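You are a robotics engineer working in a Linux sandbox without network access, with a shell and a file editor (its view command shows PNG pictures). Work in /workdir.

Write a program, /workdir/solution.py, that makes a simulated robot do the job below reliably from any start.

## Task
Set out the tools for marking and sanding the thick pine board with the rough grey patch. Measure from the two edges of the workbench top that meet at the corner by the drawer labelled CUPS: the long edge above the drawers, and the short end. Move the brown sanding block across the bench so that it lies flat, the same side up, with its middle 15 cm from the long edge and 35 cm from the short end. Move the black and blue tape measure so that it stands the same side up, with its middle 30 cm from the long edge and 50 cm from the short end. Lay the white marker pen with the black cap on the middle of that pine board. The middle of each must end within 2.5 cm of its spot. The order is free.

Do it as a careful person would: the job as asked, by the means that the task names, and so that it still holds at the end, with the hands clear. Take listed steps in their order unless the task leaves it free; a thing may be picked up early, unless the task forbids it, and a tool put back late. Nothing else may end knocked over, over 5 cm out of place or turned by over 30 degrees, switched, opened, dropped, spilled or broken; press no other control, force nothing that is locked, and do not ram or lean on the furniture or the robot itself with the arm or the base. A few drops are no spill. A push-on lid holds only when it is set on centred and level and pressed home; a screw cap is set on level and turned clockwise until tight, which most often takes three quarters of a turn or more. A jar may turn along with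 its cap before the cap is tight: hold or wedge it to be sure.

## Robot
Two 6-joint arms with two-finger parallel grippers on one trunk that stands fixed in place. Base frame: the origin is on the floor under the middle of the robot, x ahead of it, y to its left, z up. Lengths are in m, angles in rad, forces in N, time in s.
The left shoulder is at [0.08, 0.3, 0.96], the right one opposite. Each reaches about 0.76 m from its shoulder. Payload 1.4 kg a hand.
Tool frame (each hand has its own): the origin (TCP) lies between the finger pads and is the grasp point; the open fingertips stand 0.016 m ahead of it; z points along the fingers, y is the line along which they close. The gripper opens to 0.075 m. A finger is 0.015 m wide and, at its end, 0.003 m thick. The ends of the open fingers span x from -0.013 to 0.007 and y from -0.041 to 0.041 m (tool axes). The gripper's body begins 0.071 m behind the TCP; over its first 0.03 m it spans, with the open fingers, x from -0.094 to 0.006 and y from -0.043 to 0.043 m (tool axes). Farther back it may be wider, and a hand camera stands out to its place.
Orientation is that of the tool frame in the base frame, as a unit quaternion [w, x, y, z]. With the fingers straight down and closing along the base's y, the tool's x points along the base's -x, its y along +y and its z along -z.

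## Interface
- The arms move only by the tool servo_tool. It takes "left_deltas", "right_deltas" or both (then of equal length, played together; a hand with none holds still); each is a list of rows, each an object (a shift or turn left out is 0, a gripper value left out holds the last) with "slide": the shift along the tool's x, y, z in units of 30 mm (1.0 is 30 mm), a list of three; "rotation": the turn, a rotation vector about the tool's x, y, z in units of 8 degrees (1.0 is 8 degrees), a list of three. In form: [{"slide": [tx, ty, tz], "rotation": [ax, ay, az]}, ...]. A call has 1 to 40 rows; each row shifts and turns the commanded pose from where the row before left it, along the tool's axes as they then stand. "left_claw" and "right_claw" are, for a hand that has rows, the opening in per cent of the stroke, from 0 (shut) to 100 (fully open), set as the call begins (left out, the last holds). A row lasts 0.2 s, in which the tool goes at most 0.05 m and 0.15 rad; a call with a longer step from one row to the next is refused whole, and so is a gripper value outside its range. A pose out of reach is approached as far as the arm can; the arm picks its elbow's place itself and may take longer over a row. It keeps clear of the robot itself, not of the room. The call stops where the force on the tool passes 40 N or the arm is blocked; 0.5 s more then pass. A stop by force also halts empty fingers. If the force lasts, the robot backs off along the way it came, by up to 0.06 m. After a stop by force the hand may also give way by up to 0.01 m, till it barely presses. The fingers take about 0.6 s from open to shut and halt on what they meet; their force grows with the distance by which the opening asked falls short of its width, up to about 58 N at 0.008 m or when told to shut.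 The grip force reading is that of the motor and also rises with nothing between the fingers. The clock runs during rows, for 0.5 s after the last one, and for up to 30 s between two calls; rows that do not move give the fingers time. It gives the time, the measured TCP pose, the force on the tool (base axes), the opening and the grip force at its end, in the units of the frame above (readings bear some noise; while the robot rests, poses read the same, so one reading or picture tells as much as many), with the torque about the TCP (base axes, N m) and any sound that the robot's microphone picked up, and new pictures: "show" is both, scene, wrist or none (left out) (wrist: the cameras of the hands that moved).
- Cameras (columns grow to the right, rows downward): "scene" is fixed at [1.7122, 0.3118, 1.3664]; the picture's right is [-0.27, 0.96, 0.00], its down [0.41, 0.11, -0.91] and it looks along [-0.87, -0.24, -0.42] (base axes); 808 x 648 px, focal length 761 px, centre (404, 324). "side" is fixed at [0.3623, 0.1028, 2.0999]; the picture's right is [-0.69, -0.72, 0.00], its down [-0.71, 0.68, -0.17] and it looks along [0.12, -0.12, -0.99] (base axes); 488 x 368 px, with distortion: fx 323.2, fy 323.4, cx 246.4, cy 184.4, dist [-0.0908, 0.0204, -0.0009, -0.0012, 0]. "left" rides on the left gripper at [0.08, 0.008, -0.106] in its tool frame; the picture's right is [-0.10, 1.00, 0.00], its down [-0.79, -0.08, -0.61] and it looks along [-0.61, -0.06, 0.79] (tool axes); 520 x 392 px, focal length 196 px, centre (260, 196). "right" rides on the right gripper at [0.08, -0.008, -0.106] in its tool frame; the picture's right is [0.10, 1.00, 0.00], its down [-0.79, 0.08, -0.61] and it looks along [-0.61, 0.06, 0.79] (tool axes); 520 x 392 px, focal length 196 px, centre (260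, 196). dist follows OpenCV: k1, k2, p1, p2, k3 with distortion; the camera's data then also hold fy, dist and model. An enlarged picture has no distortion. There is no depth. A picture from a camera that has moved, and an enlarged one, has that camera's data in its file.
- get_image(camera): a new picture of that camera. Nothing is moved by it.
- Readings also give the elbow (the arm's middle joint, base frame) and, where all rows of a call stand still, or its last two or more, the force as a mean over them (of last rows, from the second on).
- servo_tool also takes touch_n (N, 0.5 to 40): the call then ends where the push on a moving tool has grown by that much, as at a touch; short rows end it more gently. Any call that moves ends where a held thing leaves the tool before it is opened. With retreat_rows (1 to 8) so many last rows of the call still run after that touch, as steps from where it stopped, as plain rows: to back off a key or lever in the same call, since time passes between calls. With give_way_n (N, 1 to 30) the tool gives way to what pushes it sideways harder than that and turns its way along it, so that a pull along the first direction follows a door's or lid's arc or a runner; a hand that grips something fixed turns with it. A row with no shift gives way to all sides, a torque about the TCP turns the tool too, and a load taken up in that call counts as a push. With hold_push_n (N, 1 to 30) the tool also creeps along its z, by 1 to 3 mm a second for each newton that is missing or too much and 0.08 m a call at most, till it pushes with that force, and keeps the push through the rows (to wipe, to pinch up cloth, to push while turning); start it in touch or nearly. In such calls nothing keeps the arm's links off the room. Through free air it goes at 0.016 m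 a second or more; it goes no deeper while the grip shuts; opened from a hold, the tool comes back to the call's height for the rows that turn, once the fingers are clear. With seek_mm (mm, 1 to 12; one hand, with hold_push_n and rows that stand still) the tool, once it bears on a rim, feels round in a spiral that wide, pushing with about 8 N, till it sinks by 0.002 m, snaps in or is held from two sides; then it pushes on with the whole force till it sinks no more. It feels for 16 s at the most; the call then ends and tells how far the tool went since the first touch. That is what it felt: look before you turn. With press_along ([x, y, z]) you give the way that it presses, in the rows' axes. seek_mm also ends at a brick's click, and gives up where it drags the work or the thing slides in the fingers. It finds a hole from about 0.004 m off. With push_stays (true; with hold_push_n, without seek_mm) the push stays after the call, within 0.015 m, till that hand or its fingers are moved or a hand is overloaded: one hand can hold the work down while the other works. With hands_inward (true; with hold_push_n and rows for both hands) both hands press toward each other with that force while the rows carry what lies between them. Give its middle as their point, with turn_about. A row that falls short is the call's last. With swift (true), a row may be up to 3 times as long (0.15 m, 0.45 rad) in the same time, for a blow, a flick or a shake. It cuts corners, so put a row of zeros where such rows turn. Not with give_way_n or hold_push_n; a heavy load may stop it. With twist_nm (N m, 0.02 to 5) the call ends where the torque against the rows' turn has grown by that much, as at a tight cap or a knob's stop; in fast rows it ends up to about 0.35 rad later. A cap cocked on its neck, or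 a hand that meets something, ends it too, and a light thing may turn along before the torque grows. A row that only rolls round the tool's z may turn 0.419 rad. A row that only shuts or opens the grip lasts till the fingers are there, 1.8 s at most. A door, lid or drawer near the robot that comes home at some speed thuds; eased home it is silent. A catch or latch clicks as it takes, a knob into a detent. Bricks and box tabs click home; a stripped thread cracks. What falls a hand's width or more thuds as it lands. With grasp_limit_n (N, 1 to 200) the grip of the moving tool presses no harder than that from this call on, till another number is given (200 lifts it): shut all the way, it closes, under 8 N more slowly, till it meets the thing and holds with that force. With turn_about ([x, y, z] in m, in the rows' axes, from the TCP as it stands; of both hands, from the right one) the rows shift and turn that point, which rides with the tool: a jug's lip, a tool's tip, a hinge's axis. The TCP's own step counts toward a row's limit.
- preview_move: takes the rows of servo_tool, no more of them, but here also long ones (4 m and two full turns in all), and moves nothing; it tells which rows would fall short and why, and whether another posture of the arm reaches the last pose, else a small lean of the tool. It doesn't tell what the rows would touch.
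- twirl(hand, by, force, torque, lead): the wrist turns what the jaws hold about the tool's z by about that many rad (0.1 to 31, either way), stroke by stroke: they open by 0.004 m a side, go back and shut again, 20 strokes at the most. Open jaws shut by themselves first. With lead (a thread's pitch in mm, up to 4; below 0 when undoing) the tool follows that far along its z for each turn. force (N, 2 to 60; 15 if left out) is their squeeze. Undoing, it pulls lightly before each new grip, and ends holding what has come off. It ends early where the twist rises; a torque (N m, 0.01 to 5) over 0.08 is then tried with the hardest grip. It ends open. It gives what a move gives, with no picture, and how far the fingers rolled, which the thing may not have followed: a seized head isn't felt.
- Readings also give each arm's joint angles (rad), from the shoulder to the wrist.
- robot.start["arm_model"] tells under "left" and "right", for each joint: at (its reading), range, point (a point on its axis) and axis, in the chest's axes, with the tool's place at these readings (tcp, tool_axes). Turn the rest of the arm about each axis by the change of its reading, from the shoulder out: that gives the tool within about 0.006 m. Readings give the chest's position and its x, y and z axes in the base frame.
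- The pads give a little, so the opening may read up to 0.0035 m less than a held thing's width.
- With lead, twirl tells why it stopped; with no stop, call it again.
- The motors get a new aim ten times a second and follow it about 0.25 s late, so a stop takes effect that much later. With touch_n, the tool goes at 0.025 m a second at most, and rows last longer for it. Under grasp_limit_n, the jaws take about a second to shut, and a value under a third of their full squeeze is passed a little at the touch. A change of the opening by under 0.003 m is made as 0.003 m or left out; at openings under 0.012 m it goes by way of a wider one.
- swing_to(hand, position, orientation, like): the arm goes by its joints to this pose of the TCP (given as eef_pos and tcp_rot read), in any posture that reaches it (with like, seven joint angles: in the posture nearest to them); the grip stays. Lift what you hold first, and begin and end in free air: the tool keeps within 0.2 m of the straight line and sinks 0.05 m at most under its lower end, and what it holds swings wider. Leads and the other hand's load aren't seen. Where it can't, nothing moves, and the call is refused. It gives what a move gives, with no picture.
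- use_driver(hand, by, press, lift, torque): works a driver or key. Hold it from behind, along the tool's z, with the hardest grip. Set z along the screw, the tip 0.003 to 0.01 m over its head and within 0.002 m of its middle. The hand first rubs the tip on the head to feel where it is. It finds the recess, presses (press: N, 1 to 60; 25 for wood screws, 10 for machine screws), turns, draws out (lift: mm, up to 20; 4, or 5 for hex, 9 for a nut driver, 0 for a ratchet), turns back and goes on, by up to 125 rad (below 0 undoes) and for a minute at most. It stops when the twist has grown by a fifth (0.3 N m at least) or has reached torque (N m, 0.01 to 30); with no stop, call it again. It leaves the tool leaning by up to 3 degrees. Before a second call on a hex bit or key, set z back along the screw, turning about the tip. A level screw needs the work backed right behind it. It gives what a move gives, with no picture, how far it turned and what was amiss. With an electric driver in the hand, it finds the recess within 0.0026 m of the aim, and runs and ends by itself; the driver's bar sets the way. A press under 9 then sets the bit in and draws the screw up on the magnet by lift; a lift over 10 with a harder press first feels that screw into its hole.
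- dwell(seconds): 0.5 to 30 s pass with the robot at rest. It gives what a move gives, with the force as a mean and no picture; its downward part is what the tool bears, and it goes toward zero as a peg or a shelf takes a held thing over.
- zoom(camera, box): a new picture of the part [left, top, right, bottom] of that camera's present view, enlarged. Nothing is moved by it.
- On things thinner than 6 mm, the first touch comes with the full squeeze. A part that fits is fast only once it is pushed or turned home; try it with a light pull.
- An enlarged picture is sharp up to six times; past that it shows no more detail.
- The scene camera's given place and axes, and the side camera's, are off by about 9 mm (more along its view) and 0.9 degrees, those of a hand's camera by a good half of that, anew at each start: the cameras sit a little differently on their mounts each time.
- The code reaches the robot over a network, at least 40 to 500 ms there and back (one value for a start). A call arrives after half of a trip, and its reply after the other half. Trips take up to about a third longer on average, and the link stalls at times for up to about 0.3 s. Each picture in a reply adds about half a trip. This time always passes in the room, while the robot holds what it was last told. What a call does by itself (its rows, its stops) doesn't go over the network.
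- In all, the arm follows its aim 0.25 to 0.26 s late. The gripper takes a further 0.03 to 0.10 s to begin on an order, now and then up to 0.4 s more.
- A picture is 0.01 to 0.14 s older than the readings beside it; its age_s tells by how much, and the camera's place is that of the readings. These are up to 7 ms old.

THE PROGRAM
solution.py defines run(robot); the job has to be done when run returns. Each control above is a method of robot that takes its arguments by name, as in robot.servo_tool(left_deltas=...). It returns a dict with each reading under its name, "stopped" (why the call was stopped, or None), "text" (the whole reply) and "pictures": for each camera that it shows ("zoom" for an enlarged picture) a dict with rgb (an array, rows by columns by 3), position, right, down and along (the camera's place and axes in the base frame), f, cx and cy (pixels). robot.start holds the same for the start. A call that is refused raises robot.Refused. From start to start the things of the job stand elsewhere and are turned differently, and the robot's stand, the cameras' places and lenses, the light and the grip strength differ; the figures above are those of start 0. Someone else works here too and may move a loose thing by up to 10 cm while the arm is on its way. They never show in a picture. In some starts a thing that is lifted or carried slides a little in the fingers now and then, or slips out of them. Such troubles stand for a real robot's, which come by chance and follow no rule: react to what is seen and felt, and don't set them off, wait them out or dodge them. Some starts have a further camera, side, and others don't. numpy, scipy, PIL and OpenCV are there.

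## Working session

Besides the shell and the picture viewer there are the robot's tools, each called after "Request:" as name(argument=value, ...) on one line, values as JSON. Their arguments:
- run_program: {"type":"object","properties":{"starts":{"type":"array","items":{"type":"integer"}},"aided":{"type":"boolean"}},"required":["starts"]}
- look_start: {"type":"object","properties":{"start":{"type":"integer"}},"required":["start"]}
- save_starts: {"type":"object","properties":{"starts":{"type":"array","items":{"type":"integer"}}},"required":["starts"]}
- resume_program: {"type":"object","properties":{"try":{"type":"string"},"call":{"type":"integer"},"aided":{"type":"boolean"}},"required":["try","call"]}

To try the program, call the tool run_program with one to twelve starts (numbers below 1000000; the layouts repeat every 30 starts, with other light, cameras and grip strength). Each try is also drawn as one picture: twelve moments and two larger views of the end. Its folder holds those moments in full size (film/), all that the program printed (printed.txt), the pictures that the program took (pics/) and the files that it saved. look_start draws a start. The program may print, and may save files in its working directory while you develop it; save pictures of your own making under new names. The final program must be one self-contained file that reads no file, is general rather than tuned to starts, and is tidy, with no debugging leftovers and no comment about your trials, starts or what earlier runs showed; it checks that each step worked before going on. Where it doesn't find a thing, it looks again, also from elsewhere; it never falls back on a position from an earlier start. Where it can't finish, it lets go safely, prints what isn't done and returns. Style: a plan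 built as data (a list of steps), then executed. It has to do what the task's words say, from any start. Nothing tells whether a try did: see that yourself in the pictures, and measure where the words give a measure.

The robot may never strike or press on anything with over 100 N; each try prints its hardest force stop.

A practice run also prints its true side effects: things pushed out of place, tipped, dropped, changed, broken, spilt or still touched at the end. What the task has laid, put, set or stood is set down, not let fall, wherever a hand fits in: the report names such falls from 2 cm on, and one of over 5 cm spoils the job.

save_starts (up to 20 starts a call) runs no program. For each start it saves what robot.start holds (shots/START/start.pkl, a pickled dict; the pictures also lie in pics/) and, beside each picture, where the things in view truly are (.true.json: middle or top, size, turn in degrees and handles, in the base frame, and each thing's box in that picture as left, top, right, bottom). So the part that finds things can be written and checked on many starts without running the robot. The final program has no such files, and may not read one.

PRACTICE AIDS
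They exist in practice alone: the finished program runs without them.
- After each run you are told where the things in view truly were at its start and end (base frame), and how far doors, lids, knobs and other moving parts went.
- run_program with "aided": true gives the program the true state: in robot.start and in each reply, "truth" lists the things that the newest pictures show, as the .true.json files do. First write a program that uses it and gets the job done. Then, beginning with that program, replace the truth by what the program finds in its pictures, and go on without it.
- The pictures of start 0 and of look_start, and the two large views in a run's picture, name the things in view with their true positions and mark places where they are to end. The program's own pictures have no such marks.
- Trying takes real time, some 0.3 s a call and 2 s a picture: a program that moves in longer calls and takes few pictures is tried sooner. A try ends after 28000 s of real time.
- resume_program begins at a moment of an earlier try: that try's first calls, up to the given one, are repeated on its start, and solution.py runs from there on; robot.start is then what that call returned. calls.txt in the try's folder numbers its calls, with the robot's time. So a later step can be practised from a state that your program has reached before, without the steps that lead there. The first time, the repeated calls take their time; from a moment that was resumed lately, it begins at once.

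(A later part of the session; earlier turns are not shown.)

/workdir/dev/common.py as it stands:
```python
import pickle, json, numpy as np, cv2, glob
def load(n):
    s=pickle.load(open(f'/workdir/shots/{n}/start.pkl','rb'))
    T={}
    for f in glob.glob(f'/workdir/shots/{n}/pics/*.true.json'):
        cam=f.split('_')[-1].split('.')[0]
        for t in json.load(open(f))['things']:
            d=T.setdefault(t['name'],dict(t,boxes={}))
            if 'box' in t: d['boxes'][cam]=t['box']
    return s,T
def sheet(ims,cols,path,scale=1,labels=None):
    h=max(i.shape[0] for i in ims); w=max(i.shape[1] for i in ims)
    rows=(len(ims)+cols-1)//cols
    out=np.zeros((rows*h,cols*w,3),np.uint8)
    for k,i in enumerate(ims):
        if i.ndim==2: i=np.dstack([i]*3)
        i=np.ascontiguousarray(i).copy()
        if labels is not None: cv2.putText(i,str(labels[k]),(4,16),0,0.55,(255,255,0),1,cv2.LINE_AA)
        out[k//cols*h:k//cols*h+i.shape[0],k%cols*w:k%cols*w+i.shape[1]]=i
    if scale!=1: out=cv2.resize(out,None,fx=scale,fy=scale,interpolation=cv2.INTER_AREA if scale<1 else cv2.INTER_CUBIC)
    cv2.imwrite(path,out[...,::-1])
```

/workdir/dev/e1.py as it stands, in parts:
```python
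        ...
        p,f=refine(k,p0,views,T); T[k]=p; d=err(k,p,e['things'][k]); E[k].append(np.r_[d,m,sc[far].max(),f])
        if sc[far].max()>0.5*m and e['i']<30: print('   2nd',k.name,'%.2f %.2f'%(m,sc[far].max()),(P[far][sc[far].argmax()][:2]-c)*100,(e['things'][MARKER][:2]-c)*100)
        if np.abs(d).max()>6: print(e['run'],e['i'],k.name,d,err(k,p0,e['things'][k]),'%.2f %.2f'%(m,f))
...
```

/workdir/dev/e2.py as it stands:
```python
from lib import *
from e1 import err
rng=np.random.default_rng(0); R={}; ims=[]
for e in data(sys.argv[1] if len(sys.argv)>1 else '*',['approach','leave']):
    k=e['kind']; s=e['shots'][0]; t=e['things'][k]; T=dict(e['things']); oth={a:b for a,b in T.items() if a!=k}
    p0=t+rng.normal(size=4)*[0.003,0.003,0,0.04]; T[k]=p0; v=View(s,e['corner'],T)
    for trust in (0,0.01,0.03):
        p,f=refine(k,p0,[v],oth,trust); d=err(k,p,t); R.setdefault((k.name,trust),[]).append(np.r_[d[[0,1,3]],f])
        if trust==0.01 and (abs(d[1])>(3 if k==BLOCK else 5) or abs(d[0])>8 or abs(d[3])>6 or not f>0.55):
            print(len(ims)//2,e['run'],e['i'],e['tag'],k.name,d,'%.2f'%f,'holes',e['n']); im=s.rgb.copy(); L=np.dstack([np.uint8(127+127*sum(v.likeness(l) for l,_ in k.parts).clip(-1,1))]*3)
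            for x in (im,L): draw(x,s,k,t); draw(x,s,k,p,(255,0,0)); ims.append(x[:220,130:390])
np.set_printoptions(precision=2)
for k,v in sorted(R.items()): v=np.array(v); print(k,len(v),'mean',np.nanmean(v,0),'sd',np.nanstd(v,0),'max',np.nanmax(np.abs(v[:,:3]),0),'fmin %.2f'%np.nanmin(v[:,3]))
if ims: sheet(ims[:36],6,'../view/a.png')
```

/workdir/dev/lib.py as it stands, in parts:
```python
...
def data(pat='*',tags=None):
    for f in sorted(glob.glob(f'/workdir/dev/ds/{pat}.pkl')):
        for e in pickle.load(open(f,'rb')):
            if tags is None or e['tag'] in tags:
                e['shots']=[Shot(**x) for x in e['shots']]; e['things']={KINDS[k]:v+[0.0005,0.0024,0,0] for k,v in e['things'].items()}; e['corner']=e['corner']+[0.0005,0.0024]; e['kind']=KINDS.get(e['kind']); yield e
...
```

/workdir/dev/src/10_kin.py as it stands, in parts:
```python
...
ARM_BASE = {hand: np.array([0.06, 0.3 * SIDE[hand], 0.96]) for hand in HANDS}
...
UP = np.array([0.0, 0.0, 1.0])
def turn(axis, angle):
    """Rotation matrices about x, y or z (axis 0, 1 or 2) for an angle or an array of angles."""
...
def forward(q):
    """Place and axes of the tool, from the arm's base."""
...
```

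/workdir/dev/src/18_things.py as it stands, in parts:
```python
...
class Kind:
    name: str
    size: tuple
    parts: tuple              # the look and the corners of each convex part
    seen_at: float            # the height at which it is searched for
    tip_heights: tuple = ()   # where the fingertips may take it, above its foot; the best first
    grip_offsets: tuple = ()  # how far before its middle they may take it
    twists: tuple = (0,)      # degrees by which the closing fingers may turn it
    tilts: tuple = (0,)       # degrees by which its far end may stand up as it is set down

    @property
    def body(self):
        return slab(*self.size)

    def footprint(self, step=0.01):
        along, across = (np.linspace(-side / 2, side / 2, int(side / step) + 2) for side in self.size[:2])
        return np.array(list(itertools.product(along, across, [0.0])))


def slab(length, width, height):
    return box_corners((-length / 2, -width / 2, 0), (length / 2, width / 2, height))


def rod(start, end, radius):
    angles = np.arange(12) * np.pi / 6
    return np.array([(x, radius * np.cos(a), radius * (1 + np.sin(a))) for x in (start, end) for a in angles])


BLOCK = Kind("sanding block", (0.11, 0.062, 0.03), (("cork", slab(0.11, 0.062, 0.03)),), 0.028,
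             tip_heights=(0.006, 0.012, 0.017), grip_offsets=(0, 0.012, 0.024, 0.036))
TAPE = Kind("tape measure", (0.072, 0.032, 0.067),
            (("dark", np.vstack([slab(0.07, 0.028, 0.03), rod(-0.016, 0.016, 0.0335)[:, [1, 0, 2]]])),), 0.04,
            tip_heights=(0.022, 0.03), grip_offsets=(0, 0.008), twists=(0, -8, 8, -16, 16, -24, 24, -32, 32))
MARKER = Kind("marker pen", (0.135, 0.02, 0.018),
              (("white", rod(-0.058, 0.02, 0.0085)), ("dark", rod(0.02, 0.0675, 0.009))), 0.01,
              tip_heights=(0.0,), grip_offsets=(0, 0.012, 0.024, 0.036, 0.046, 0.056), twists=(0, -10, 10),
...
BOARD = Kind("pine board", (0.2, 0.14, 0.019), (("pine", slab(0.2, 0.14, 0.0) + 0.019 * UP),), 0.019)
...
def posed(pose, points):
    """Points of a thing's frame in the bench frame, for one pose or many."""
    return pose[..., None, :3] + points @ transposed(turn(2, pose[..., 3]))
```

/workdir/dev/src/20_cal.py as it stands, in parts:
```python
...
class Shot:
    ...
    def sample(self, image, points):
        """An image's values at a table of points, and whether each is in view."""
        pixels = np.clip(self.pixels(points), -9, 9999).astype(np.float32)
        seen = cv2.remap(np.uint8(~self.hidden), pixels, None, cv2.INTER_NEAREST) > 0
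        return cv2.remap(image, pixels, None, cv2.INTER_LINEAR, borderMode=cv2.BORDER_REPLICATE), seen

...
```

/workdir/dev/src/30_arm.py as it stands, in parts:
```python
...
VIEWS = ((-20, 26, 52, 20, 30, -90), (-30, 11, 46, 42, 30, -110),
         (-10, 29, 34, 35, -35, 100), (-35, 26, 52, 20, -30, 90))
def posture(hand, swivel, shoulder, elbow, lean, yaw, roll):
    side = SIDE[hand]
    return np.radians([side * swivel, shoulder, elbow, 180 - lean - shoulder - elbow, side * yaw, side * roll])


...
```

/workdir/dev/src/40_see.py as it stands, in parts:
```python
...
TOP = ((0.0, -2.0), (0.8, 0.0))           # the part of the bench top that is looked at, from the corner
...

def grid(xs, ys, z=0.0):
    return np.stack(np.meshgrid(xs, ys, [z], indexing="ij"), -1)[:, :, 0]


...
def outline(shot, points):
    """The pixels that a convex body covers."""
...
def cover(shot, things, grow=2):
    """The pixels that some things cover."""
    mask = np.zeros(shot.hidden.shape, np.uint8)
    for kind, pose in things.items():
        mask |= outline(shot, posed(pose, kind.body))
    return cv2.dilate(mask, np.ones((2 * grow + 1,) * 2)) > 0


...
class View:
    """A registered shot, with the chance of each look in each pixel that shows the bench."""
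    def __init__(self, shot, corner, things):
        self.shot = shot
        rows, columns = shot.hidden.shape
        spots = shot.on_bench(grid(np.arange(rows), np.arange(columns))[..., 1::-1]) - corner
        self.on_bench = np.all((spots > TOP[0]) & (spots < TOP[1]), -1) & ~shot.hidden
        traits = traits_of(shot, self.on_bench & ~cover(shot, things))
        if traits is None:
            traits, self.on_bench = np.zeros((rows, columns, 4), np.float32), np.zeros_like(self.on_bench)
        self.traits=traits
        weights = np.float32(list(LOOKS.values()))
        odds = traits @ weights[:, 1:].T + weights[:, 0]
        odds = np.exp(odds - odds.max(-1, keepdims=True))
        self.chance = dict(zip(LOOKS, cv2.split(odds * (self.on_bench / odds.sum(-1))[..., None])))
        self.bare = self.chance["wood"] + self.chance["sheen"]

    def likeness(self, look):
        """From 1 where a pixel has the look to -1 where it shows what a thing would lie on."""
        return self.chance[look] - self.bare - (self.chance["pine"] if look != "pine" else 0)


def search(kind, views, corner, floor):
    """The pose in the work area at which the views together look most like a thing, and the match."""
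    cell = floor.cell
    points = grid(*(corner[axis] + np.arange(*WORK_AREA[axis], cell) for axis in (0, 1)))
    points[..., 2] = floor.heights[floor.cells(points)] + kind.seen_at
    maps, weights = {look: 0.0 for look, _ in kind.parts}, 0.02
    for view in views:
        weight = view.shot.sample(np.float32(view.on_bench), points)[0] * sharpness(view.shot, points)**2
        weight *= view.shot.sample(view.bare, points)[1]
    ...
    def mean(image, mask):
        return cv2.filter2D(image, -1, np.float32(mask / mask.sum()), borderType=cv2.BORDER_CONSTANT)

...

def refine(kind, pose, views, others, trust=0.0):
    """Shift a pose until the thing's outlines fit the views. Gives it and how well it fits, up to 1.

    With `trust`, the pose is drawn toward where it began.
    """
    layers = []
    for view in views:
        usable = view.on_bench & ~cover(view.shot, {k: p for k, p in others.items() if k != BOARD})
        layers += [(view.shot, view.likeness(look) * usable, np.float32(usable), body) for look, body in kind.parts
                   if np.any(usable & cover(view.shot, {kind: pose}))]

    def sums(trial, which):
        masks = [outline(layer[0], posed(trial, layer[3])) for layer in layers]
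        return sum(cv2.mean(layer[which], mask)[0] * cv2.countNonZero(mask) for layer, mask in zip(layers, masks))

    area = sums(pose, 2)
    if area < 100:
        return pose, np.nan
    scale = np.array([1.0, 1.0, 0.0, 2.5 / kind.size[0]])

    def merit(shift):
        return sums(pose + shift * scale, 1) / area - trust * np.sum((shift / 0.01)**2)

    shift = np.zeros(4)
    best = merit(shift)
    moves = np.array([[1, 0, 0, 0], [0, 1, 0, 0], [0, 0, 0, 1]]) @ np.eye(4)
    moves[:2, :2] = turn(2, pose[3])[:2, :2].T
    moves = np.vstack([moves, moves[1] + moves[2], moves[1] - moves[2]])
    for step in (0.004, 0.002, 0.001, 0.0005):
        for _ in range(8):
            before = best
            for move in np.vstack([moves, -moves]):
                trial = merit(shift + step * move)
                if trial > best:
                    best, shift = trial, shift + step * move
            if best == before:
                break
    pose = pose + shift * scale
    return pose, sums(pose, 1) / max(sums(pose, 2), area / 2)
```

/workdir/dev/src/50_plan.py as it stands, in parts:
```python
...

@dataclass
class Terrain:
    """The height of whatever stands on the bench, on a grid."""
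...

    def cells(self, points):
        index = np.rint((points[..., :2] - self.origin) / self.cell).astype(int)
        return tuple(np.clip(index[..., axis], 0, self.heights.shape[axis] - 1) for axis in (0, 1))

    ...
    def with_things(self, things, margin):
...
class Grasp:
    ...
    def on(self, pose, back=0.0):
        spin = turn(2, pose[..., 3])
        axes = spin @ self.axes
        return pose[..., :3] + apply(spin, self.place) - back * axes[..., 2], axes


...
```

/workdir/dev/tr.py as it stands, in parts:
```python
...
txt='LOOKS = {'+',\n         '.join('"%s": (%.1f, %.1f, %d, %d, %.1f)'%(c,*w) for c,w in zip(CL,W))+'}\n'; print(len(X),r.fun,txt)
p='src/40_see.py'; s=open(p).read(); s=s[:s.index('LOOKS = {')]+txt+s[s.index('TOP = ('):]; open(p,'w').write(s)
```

View /workdir/view/a.png

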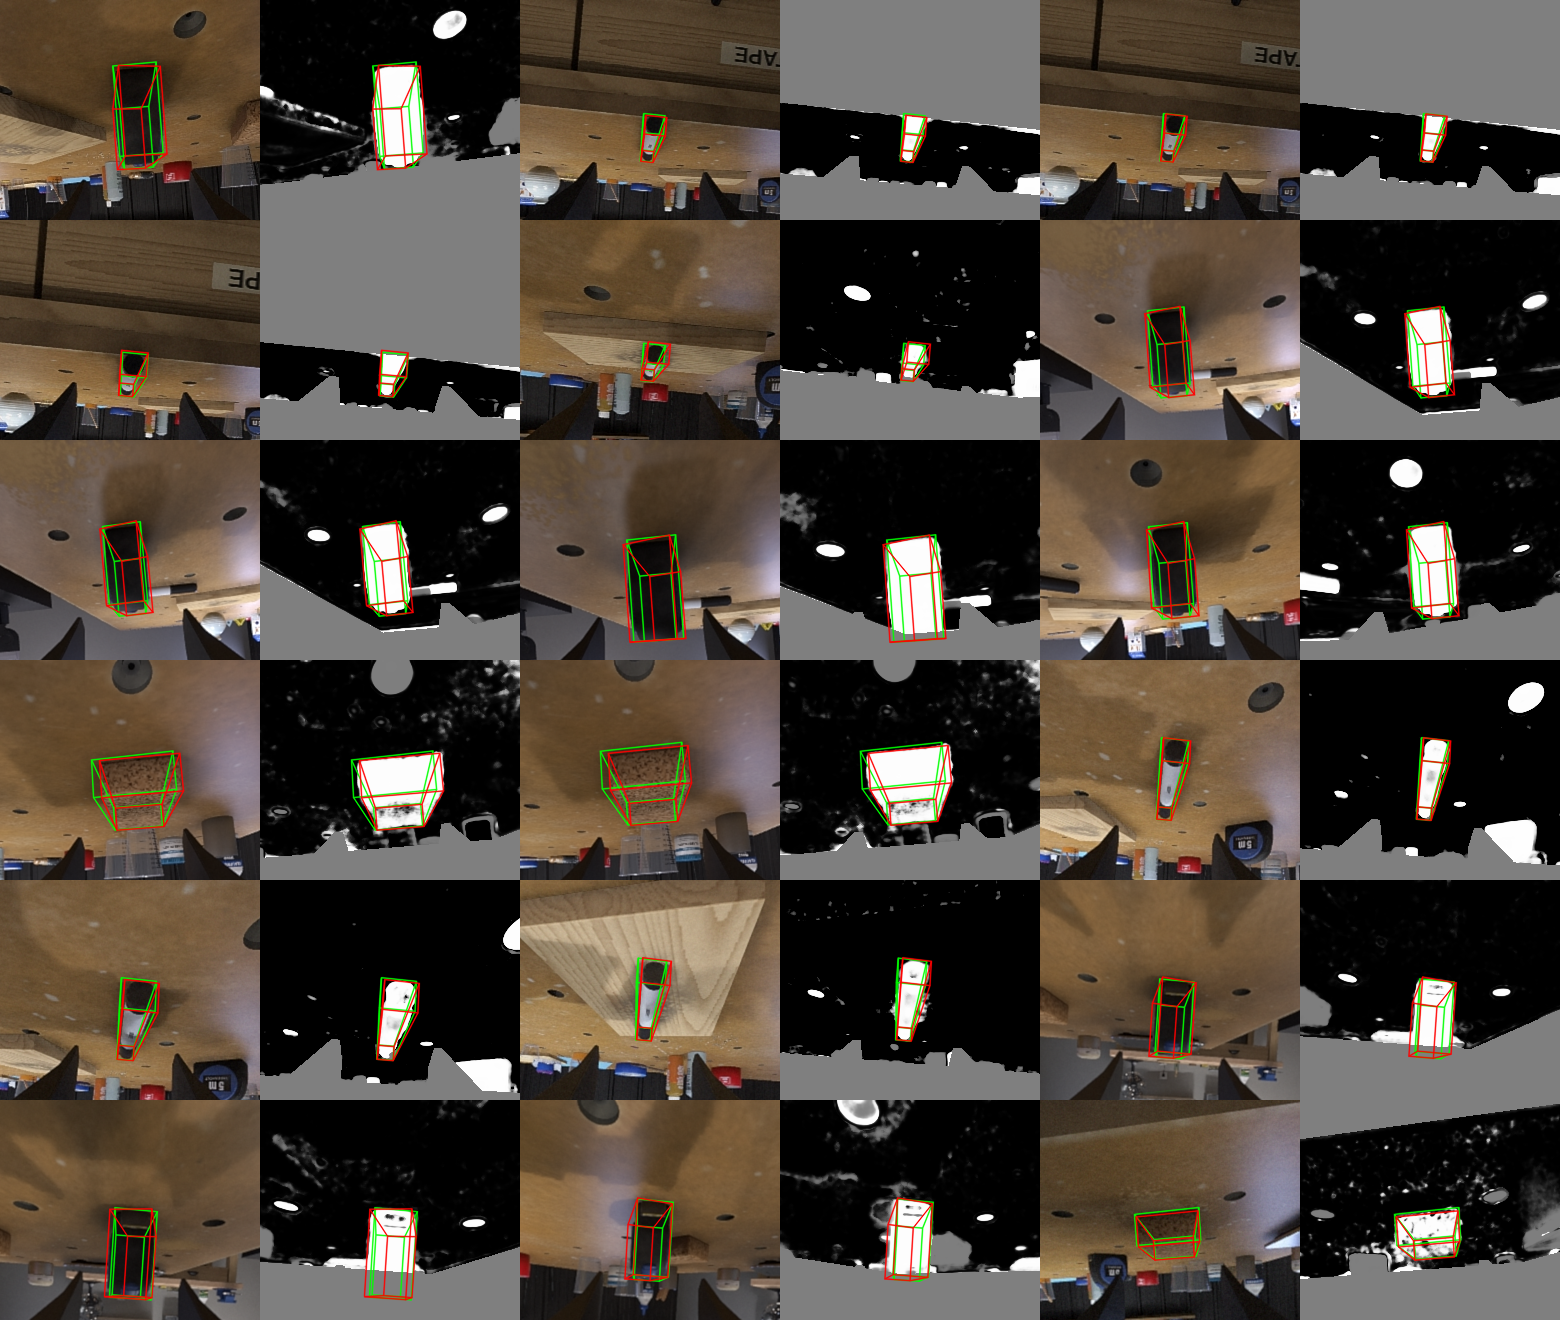

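```bash
cd /workdir/dev; python - <<'E'
p='src/18_things.py'; s=open(p).read()
s=s.replace("slab(0.07, 0.028, 0.03), rod(-0.016, 0.016, 0.0335)","slab(0.07, 0.032, 0.03), rod(-0.018, 0.018, 0.0335)")
s=s.replace('rod(-0.058, 0.02, 0.0085)','rod(-0.0675, 0.02, 0.0085)')
s=s.replace("""    @property
    def body(self):
        return slab(*self.size)
""","""    @property
    def box(self):
        return slab(*self.size)

    @property
    def shape(self):
        return np.vstack([corners for _, corners in self.parts])
""")
open(p,'w').write(s)
p='src/40_see.py'; s=open(p).read()
s=s.replace('kind.body','kind.box')
a=s.index('    def likeness'); b=s.index('def search')
s=s[:a]+'''    def likeness(self, kind):
        """From 1 where a pixel looks like a thing to -1 where it shows what the thing would lie on."""
        ground = self.bare + self.chance["pine"] if kind != BOARD else self.bare
        return sum(self.chance[look] for look, _ in kind.parts) - ground


'''+s[b:]
a=s.index('def refine')
s=s[:a]+'''def refine(kind, pose, views, others, trust=0.0):
    """Shift a pose until the thing's outlines fit the views. Gives it and how well it fits, up to 1.

    With `trust`, the pose is drawn toward where it began. The fit is None where nothing of it shows.
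    """
    shots, likeness, usable, shape = [], [], [], kind.shape
    for view in views:
        mask = view.on_bench & ~cover(view.shot, {k: p for k, p in others.items() if k != BOARD})
        if np.any(mask & cover(view.shot, {kind: pose})):
            shots.append(view.shot)
            likeness.append(view.likeness(kind) * mask)
            usable.append(np.float32(mask))

    def covered(images, trial):
        masks = [outline(shot, posed(trial, shape)) for shot in shots]
        return sum(cv2.mean(image, mask)[0] * cv2.countNonZero(mask) for image, mask in zip(images, masks))

    area = covered(usable, pose)
    if area < 100:
        return pose, None

    def shifted(shift):
        return pose + np.r_[turn(2, pose[3])[:2, :2] @ shift[:2], 0, 2 * shift[2] / kind.size[0]]

    def merit(shift):
        return covered(likeness, shifted(shift)) / area - trust * np.sum((shift / [0.01, 0.015, 0.003])**2)

    moves = np.array([[1, 0, 0], [0, 1, 0], [0, 0, 1], [0, 1, 1], [0, 1, -1]])
    shift = np.zeros(3)
    best = merit(shift)
    for step in np.repeat([0.004, 0.002, 0.001, 0.0005], [5, 2, 2, 1]):
        for move in np.vstack([moves, -moves]) * step:
            trial = merit(shift + move)
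            if trial > best:
                best, shift = trial, shift + move
    pose = shifted(shift)
    return pose, covered(likeness, pose) / max(covered(usable, pose), area / 2)
'''
open(p,'w').write(s)
for p in ('tr.py','f1.py'):
    s=open(p).read().replace('.body','.box'); open(p,'w').write(s)
s=open('e2.py').read().replace("sum(v.likeness(l) for l,_ in k.parts)","v.likeness(k)").replace("(0,0.01,0.03)","(0.01,0.03)").replace("abs(d[1])>(3 if k==BLOCK else 5) or abs(d[0])>8 or abs(d[3])>6 or not f>0.55","abs(d[1])>(4 if k==BLOCK else 5) or abs(d[0])>10 or abs(d[3])>8 or not f>0.55"); open('e2.py','w').write(s)
s=open('e1.py').read().replace("sc[far].max()>0.5*m and e['i']<30","sc[far].max()>0.8*m"); open('e1.py','w').write(s)
E
python e2.py & python e1.py > e1.out; wait; cat e1.out; grep -n -A22 '^approach' ../runs/009_start135/log.txt | sed -n '1,12p' | cut -c1-170
```

```text
0 008_start4 48 approach sanding block [ 2.8  4.   0.  -2. ] 0.82 holes 0
1 008_start4 52 approach sanding block [3.  5.2 0.  0.9] 0.85 holes 0
2 009_start121 45 leave tape measure [-0.7  5.2  0.  -5.7] 0.84 holes 2
3 009_start125 168 approach sanding block [1.5 4.4 0.  2.2] 0.64 holes 0
4 009_start129 76 leave tape measure [ 0.6  6.4  0.  -5.8] 0.85 holes 0
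5 009_start131 57 approach sanding block [ 1.9 -0.7  0.  -0.8] 0.53 holes 0
6 009_start135 25 approach tape measure [13.6  2.3  0.   4.7] 0.93 holes 0
7 009_start135 28 approach tape measure [12.8  1.4  0.   3.1] 0.93 holes 0
8 009_start135 81 approach sanding block [ 3.6  0.2  0.  -1.3] 0.54 holes 0
9 009_start135 134 leave sanding block [3.4 0.8 0.  0.2] 0.48 holes 3
10 009_start136 104 approach sanding block [ 2.7 -1.2  0.  -0.6] 0.51 holes 2
('marker pen', 0.01) 41 mean [-1.14  0.78 -0.37  0.91] sd [3.13 1.5  0.52 0.04] max [8.62 4.2  2.05] fmin 0.74
('marker pen', 0.03) 41 mean [-0.73  0.84 -0.3   0.9 ] sd [2.51 1.4  0.84 0.05] max [7.12 3.67 2.57] fmin 0.74
('sanding block', 0.01) 64 mean [2.81 0.35 0.03 0.78] sd [1.44 1.5  1.26 0.12] max [8.51 5.25 3.46] fmin 0.48
('sanding block', 0.03) 64 mean [2.5  0.62 0.38 0.78] sd [1.25 1.76 1.88 0.12] max [5.44 6.28 6.04] fmin 0.48
('tape measure', 0.01) 41 mean [2.05 1.4  0.43 0.92] sd [2.87 1.61 2.87 0.04] max [13.65  6.44  5.8 ] fmin 0.83
('tape measure', 0.03) 41 mean [ 1.81  1.26 -0.19  0.92] sd [2.71 1.44 2.28 0.04] max [12.64  5.46  5.5 ] fmin 0.83
   2nd tape measure 0.76 0.61 [  41.5 -107.5] [ 35.6 -72.4]
time 0.9678712310000037 0.9612119399999983
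corner [ 0.54 -3.78] [1.44 5.06]
tape measure mean [ 0.7   1.09 -0.   -0.54  0.79  0.5   0.85] 
   sd [1.41 0.95 0.   1.89 0.04 0.05 0.02] 
   min [-1.33 -1.45 -0.   -5.53  0.72  0.44  0.81] 
   max [ 3.2   3.1  -0.    3.63  0.88  0.61  0.89]
sanding block mean [ 0.86 -0.09  0.    0.02  0.86  0.16  0.81] 
   sd [0.94 0.66 0.   0.67 0.06 0.03 0.07] 
   min [-1.03 -1.38  0.   -1.56  0.73  0.1   0.66] 
   max [2.78 1.08 0.   1.04 0.94 0.22 0.91]
marker pen mean [-0.32  1.74  0.03 -0.67  0.81  0.28  0.91] 
   sd [1.79 0.64 0.18 0.68 0.04 0.08 0.02] 
   min [-4.3   0.2  -0.   -2.12  0.71  0.13  0.86] 
   max [2.41 2.79 1.   0.85 0.86 0.44 0.97]
pine board mean [-0.28  0.42 -0.    0.13  0.77  0.19  0.67] 
   sd [0.91 0.58 0.   0.44 0.09 0.06 0.11] 
   min [-2.32 -1.09 -0.   -0.58  0.6   0.06  0.44] 
   max [ 1.57  1.49 -0.    1.14  0.88  0.32  0.82]
5:approach ta c2.2 L57 o8 z44 y-90>-30 h20L #24
6-   holes 0
7-     #26 err [ 1.   0.4 -0.3] [ 0.1 -0.6  0.3] z 89.8 trail [ 1.2 -3.5 -3.6] F [-3.  -0.2  0.3] open 75.0
8-     #27 err [ 0.2 -3.8 -0.7] [-0.5 -0.2 -0.2] z 66.2 trail [ 0.9  0.3 -2.8] F [2.8 0.5 1.4] open 75.0
9-   holes 0
10-   true [-163.   40.   33.] -90.0 1
11-take  #30
12-     #30 err [0.8 1.2 6.1] [-0.7 -0.7 -0.3] z 49.8 trail [ 0.  -0.8 -8.9] F [0.8 0.8 1.8] open 75.0
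13-     #31 err [0.8 0.2 2.7] [-0.7 -0.6 -0.3] z 46.5 trail [-0.4 -0.4 -8.5] F [-0.8  0.4  1.7] open 75.0
14-     grip 31.8 34N z 40.1
15-   true [-164.   40.   33.] -90.0 1
16-carry  #34
```

```bash
cd /workdir/dev; python - <<'E'
p='src/50_plan.py'; s=open(p).read()
a=s.index('@dataclass\nclass Terrain'); b=s.index('@dataclass\nclass Grasp')
terrain=s[a:b]; open(p,'w').write(s[:a]+s[b:])
terrain=terrain.replace("""    def cells(self""","""    @classmethod
    def flat(cls, corner):
        return cls(corner + [-0.3, -1.5], np.zeros((230, 350), np.float32))

    def cells(self""")
p='src/40_see.py'; s=open(p).read()
s=s.replace('def grid(',terrain+'def grid(',1)
s+='''

def find_clutter(views, corner, things):
    """The other things on the bench: whatever stands where no view looks through to bare wood."""
    terrain = Terrain.flat(corner)
    points = grid(*(start + terrain.cell * np.arange(count)
                    for start, count in zip(terrain.origin, terrain.heights.shape)))
    standing = np.all((points[..., :2] - corner > TOP[0]) & (points[..., :2] - corner < TOP[1]), -1)
    standing &= terrain.with_things(things, terrain.cell).heights == 0
    evidence = [np.float32(view.on_bench & ~cover(view.shot, things)) * np.where(view.bare > 0.7, -3, 1).astype("f")
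                for view in views]
    levels, storey = [], 0.01
    for height in np.arange(1, 19) * storey:
        votes = sum(np.prod(view.shot.sample(image, points + height * UP), 0) for view, image in zip(views, evidence))
        standing = ndimage.binary_opening(standing & (votes > (-0.5 if levels else 1.5)), np.ones((4, 4)))
        levels.append(standing)
    levels = np.array(levels)
    labels, count = ndimage.label(levels[0])
    for label in range(1, count + 1):
        # Above a thing's top its shadows in the views taper off; they are cut off there.
        columns = levels[:, labels == label]
        upright = np.sum(columns.mean(1) > 0.8)
        terrain.heights[labels == label] = storey * (columns[:upright].sum(0) + 0.5)
    return terrain
'''
open(p,'w').write(s)
E
cat > v11.py <<'E'
from lib import *
ims=[];seen=set()
for e in data(sys.argv[1] if len(sys.argv)>1 else '*',tags=['survey']):
    if e['run'] in seen: continue
    seen.add(e['run']); c=e['corner']; views=[View(s,c,{}) for s in e['shots']]; t0=time.process_time()
    t=find_clutter(views,c,e['things']); dt=time.process_time()-t0
    im=cv2.applyColorMap(np.uint8(np.clip(t.heights/0.12,0,1)*255),cv2.COLORMAP_JET)[...,::-1]*(t.heights>0)[...,None]
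    im[t.with_things(e['things'],0).heights>t.heights]=128
    ims.append(np.uint8(im[50:225,310:40:-1])); 
print(dt)
sheet(ims,4,'../view/a.png',1.3)
E
python v11.py
```

```text
0.546030609999999
```

View /workdir/view/a.png

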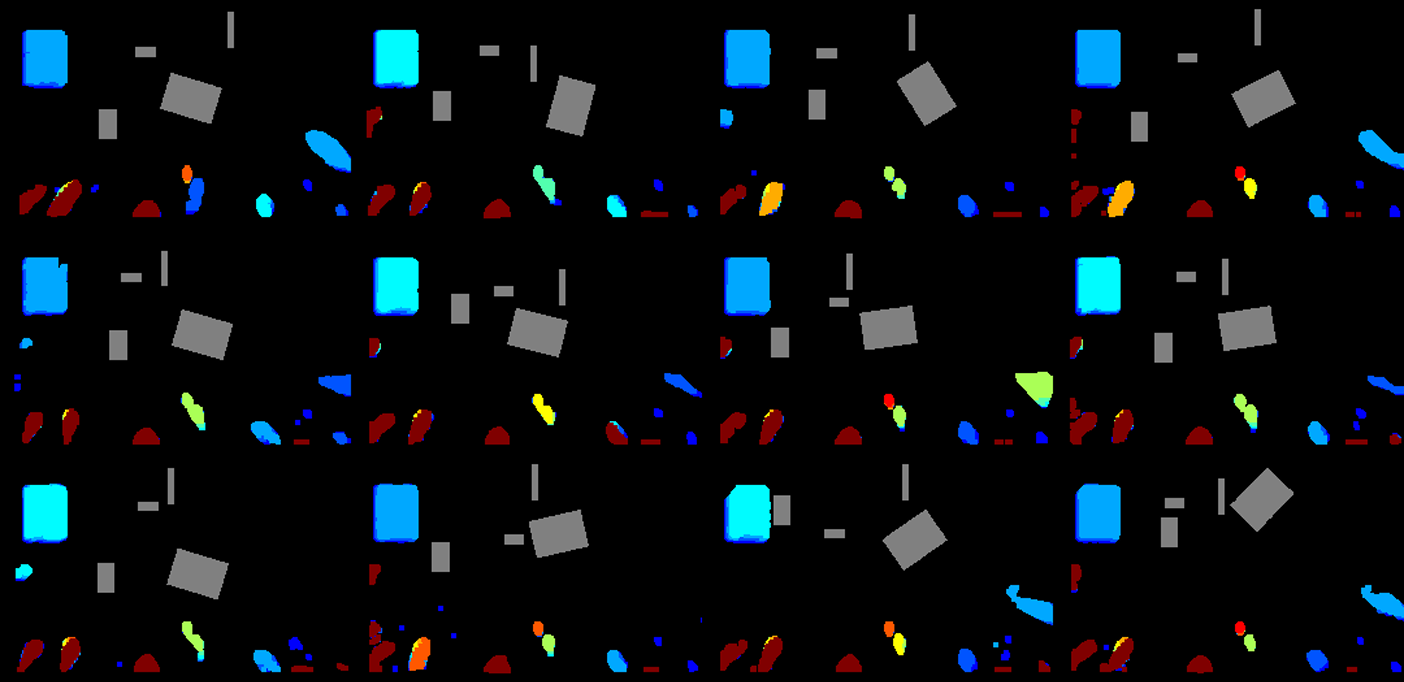

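```bash
cd /workdir/dev; python - <<'E'
p='src/40_see.py'; s=open(p).read()
s=s.replace("""        self.bare = self.chance["wood"] + self.chance["sheen"]
""","""        self.bare = self.chance["wood"] + self.chance["sheen"]
        self.clear = (self.bare > 0.7) & (traits[..., 0] > -0.35) & (traits[..., 3] < 1.0)
        self.blue = np.float32(traits[..., 1] < -0.45) * self.on_bench
""")
s=s.replace("np.where(view.bare > 0.7, -3, 1).astype(\"f\")","np.float32(1 - 4 * view.clear)")
open(p,'w').write(s)
E
python v11.py
python - <<'E'
import glob,re,numpy as np
# error left after the first slide of each 'take'
for d in sorted(glob.glob('/workdir/runs/00[89]_start*')):
    L=open(d+'/log.txt').read().split('\n'); out=[]
    for i,l in enumerate(L):
        if l.startswith('approach'): kind=l[9:11]
        if l.startswith('take'):
            z=[]
            for m in L[i+1:]:
                if 'err' not in m: break
                z.append(round(float(re.search(r'err \[(.*?)\]',m).group(1).split()[2])))
            out.append(kind+str(z).replace(' ',''))
    print(d[-3:],*out)
E
cat > v12.py <<'E'
from lib import *
for v in VIEWS:
    q=posture('left',*v); p,R=forward(q); p=p+ARM_BASE['left']; cam=p+R@[0.08,0,-0.106]; print(v,(p-[0,0,0.9])*100,(cam-[0,0,.9])*100,R@[-6.1,0,7.9])
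E
python v12.py
```

```text
0.7708098450000005
t28 ta[4,-1] sa[3,-6,-5] ma[-4,3,6,0]
rt4 ta[4,-4,-4] sa[3,-1] ma[-4,2,6,1]
121 ta[1] sa[-2] ma[2,1,5,0]
125 ta[2] ta[-2] ma[0,6,5,9,1] sa[1]
129 ma[-3,3,6,1] ta[6,1] sa[2] sa[4,2]
130 ta[3] sa[1] ma[-2,3,6,0]
131 ta[-1] sa[1] ma[1,6,6,10,0]
135 ta[6,3] sa[22,22,21] sa[0] ma[-5,2,6,0]
136 ta[0] ma[-1,2,7,0] sa[2]
140 ta[0] sa[-2,1] ma[-3,1,4,0]
142 ta[-5,0] sa[1] ma[-2,4,5,9,0]
145 ta[2] sa[2] ma[4,1,6,0]
(-20, 26, 52, 20, 30, -90) [50.5 26.7 22.3] [46.9 29.8 34.7] [ 2.7 -2.4 -9.3]
(-30, 11, 46, 42, 30, -110) [45.4 21.  36.6] [40.3 25.3 48.1] [ 3.8 -3.4 -8.6]
(-10, 29, 34, 35, -35, 100) [48.2  9.3 30.8] [41.8 10.  42.4] [ 4.8 -0.5 -8.7]
(-35, 26, 52, 20, -30, 90) [34.3 -4.6 22.3] [29.6 -3.3 34.7] [ 3.5 -0.8 -9.3]
```

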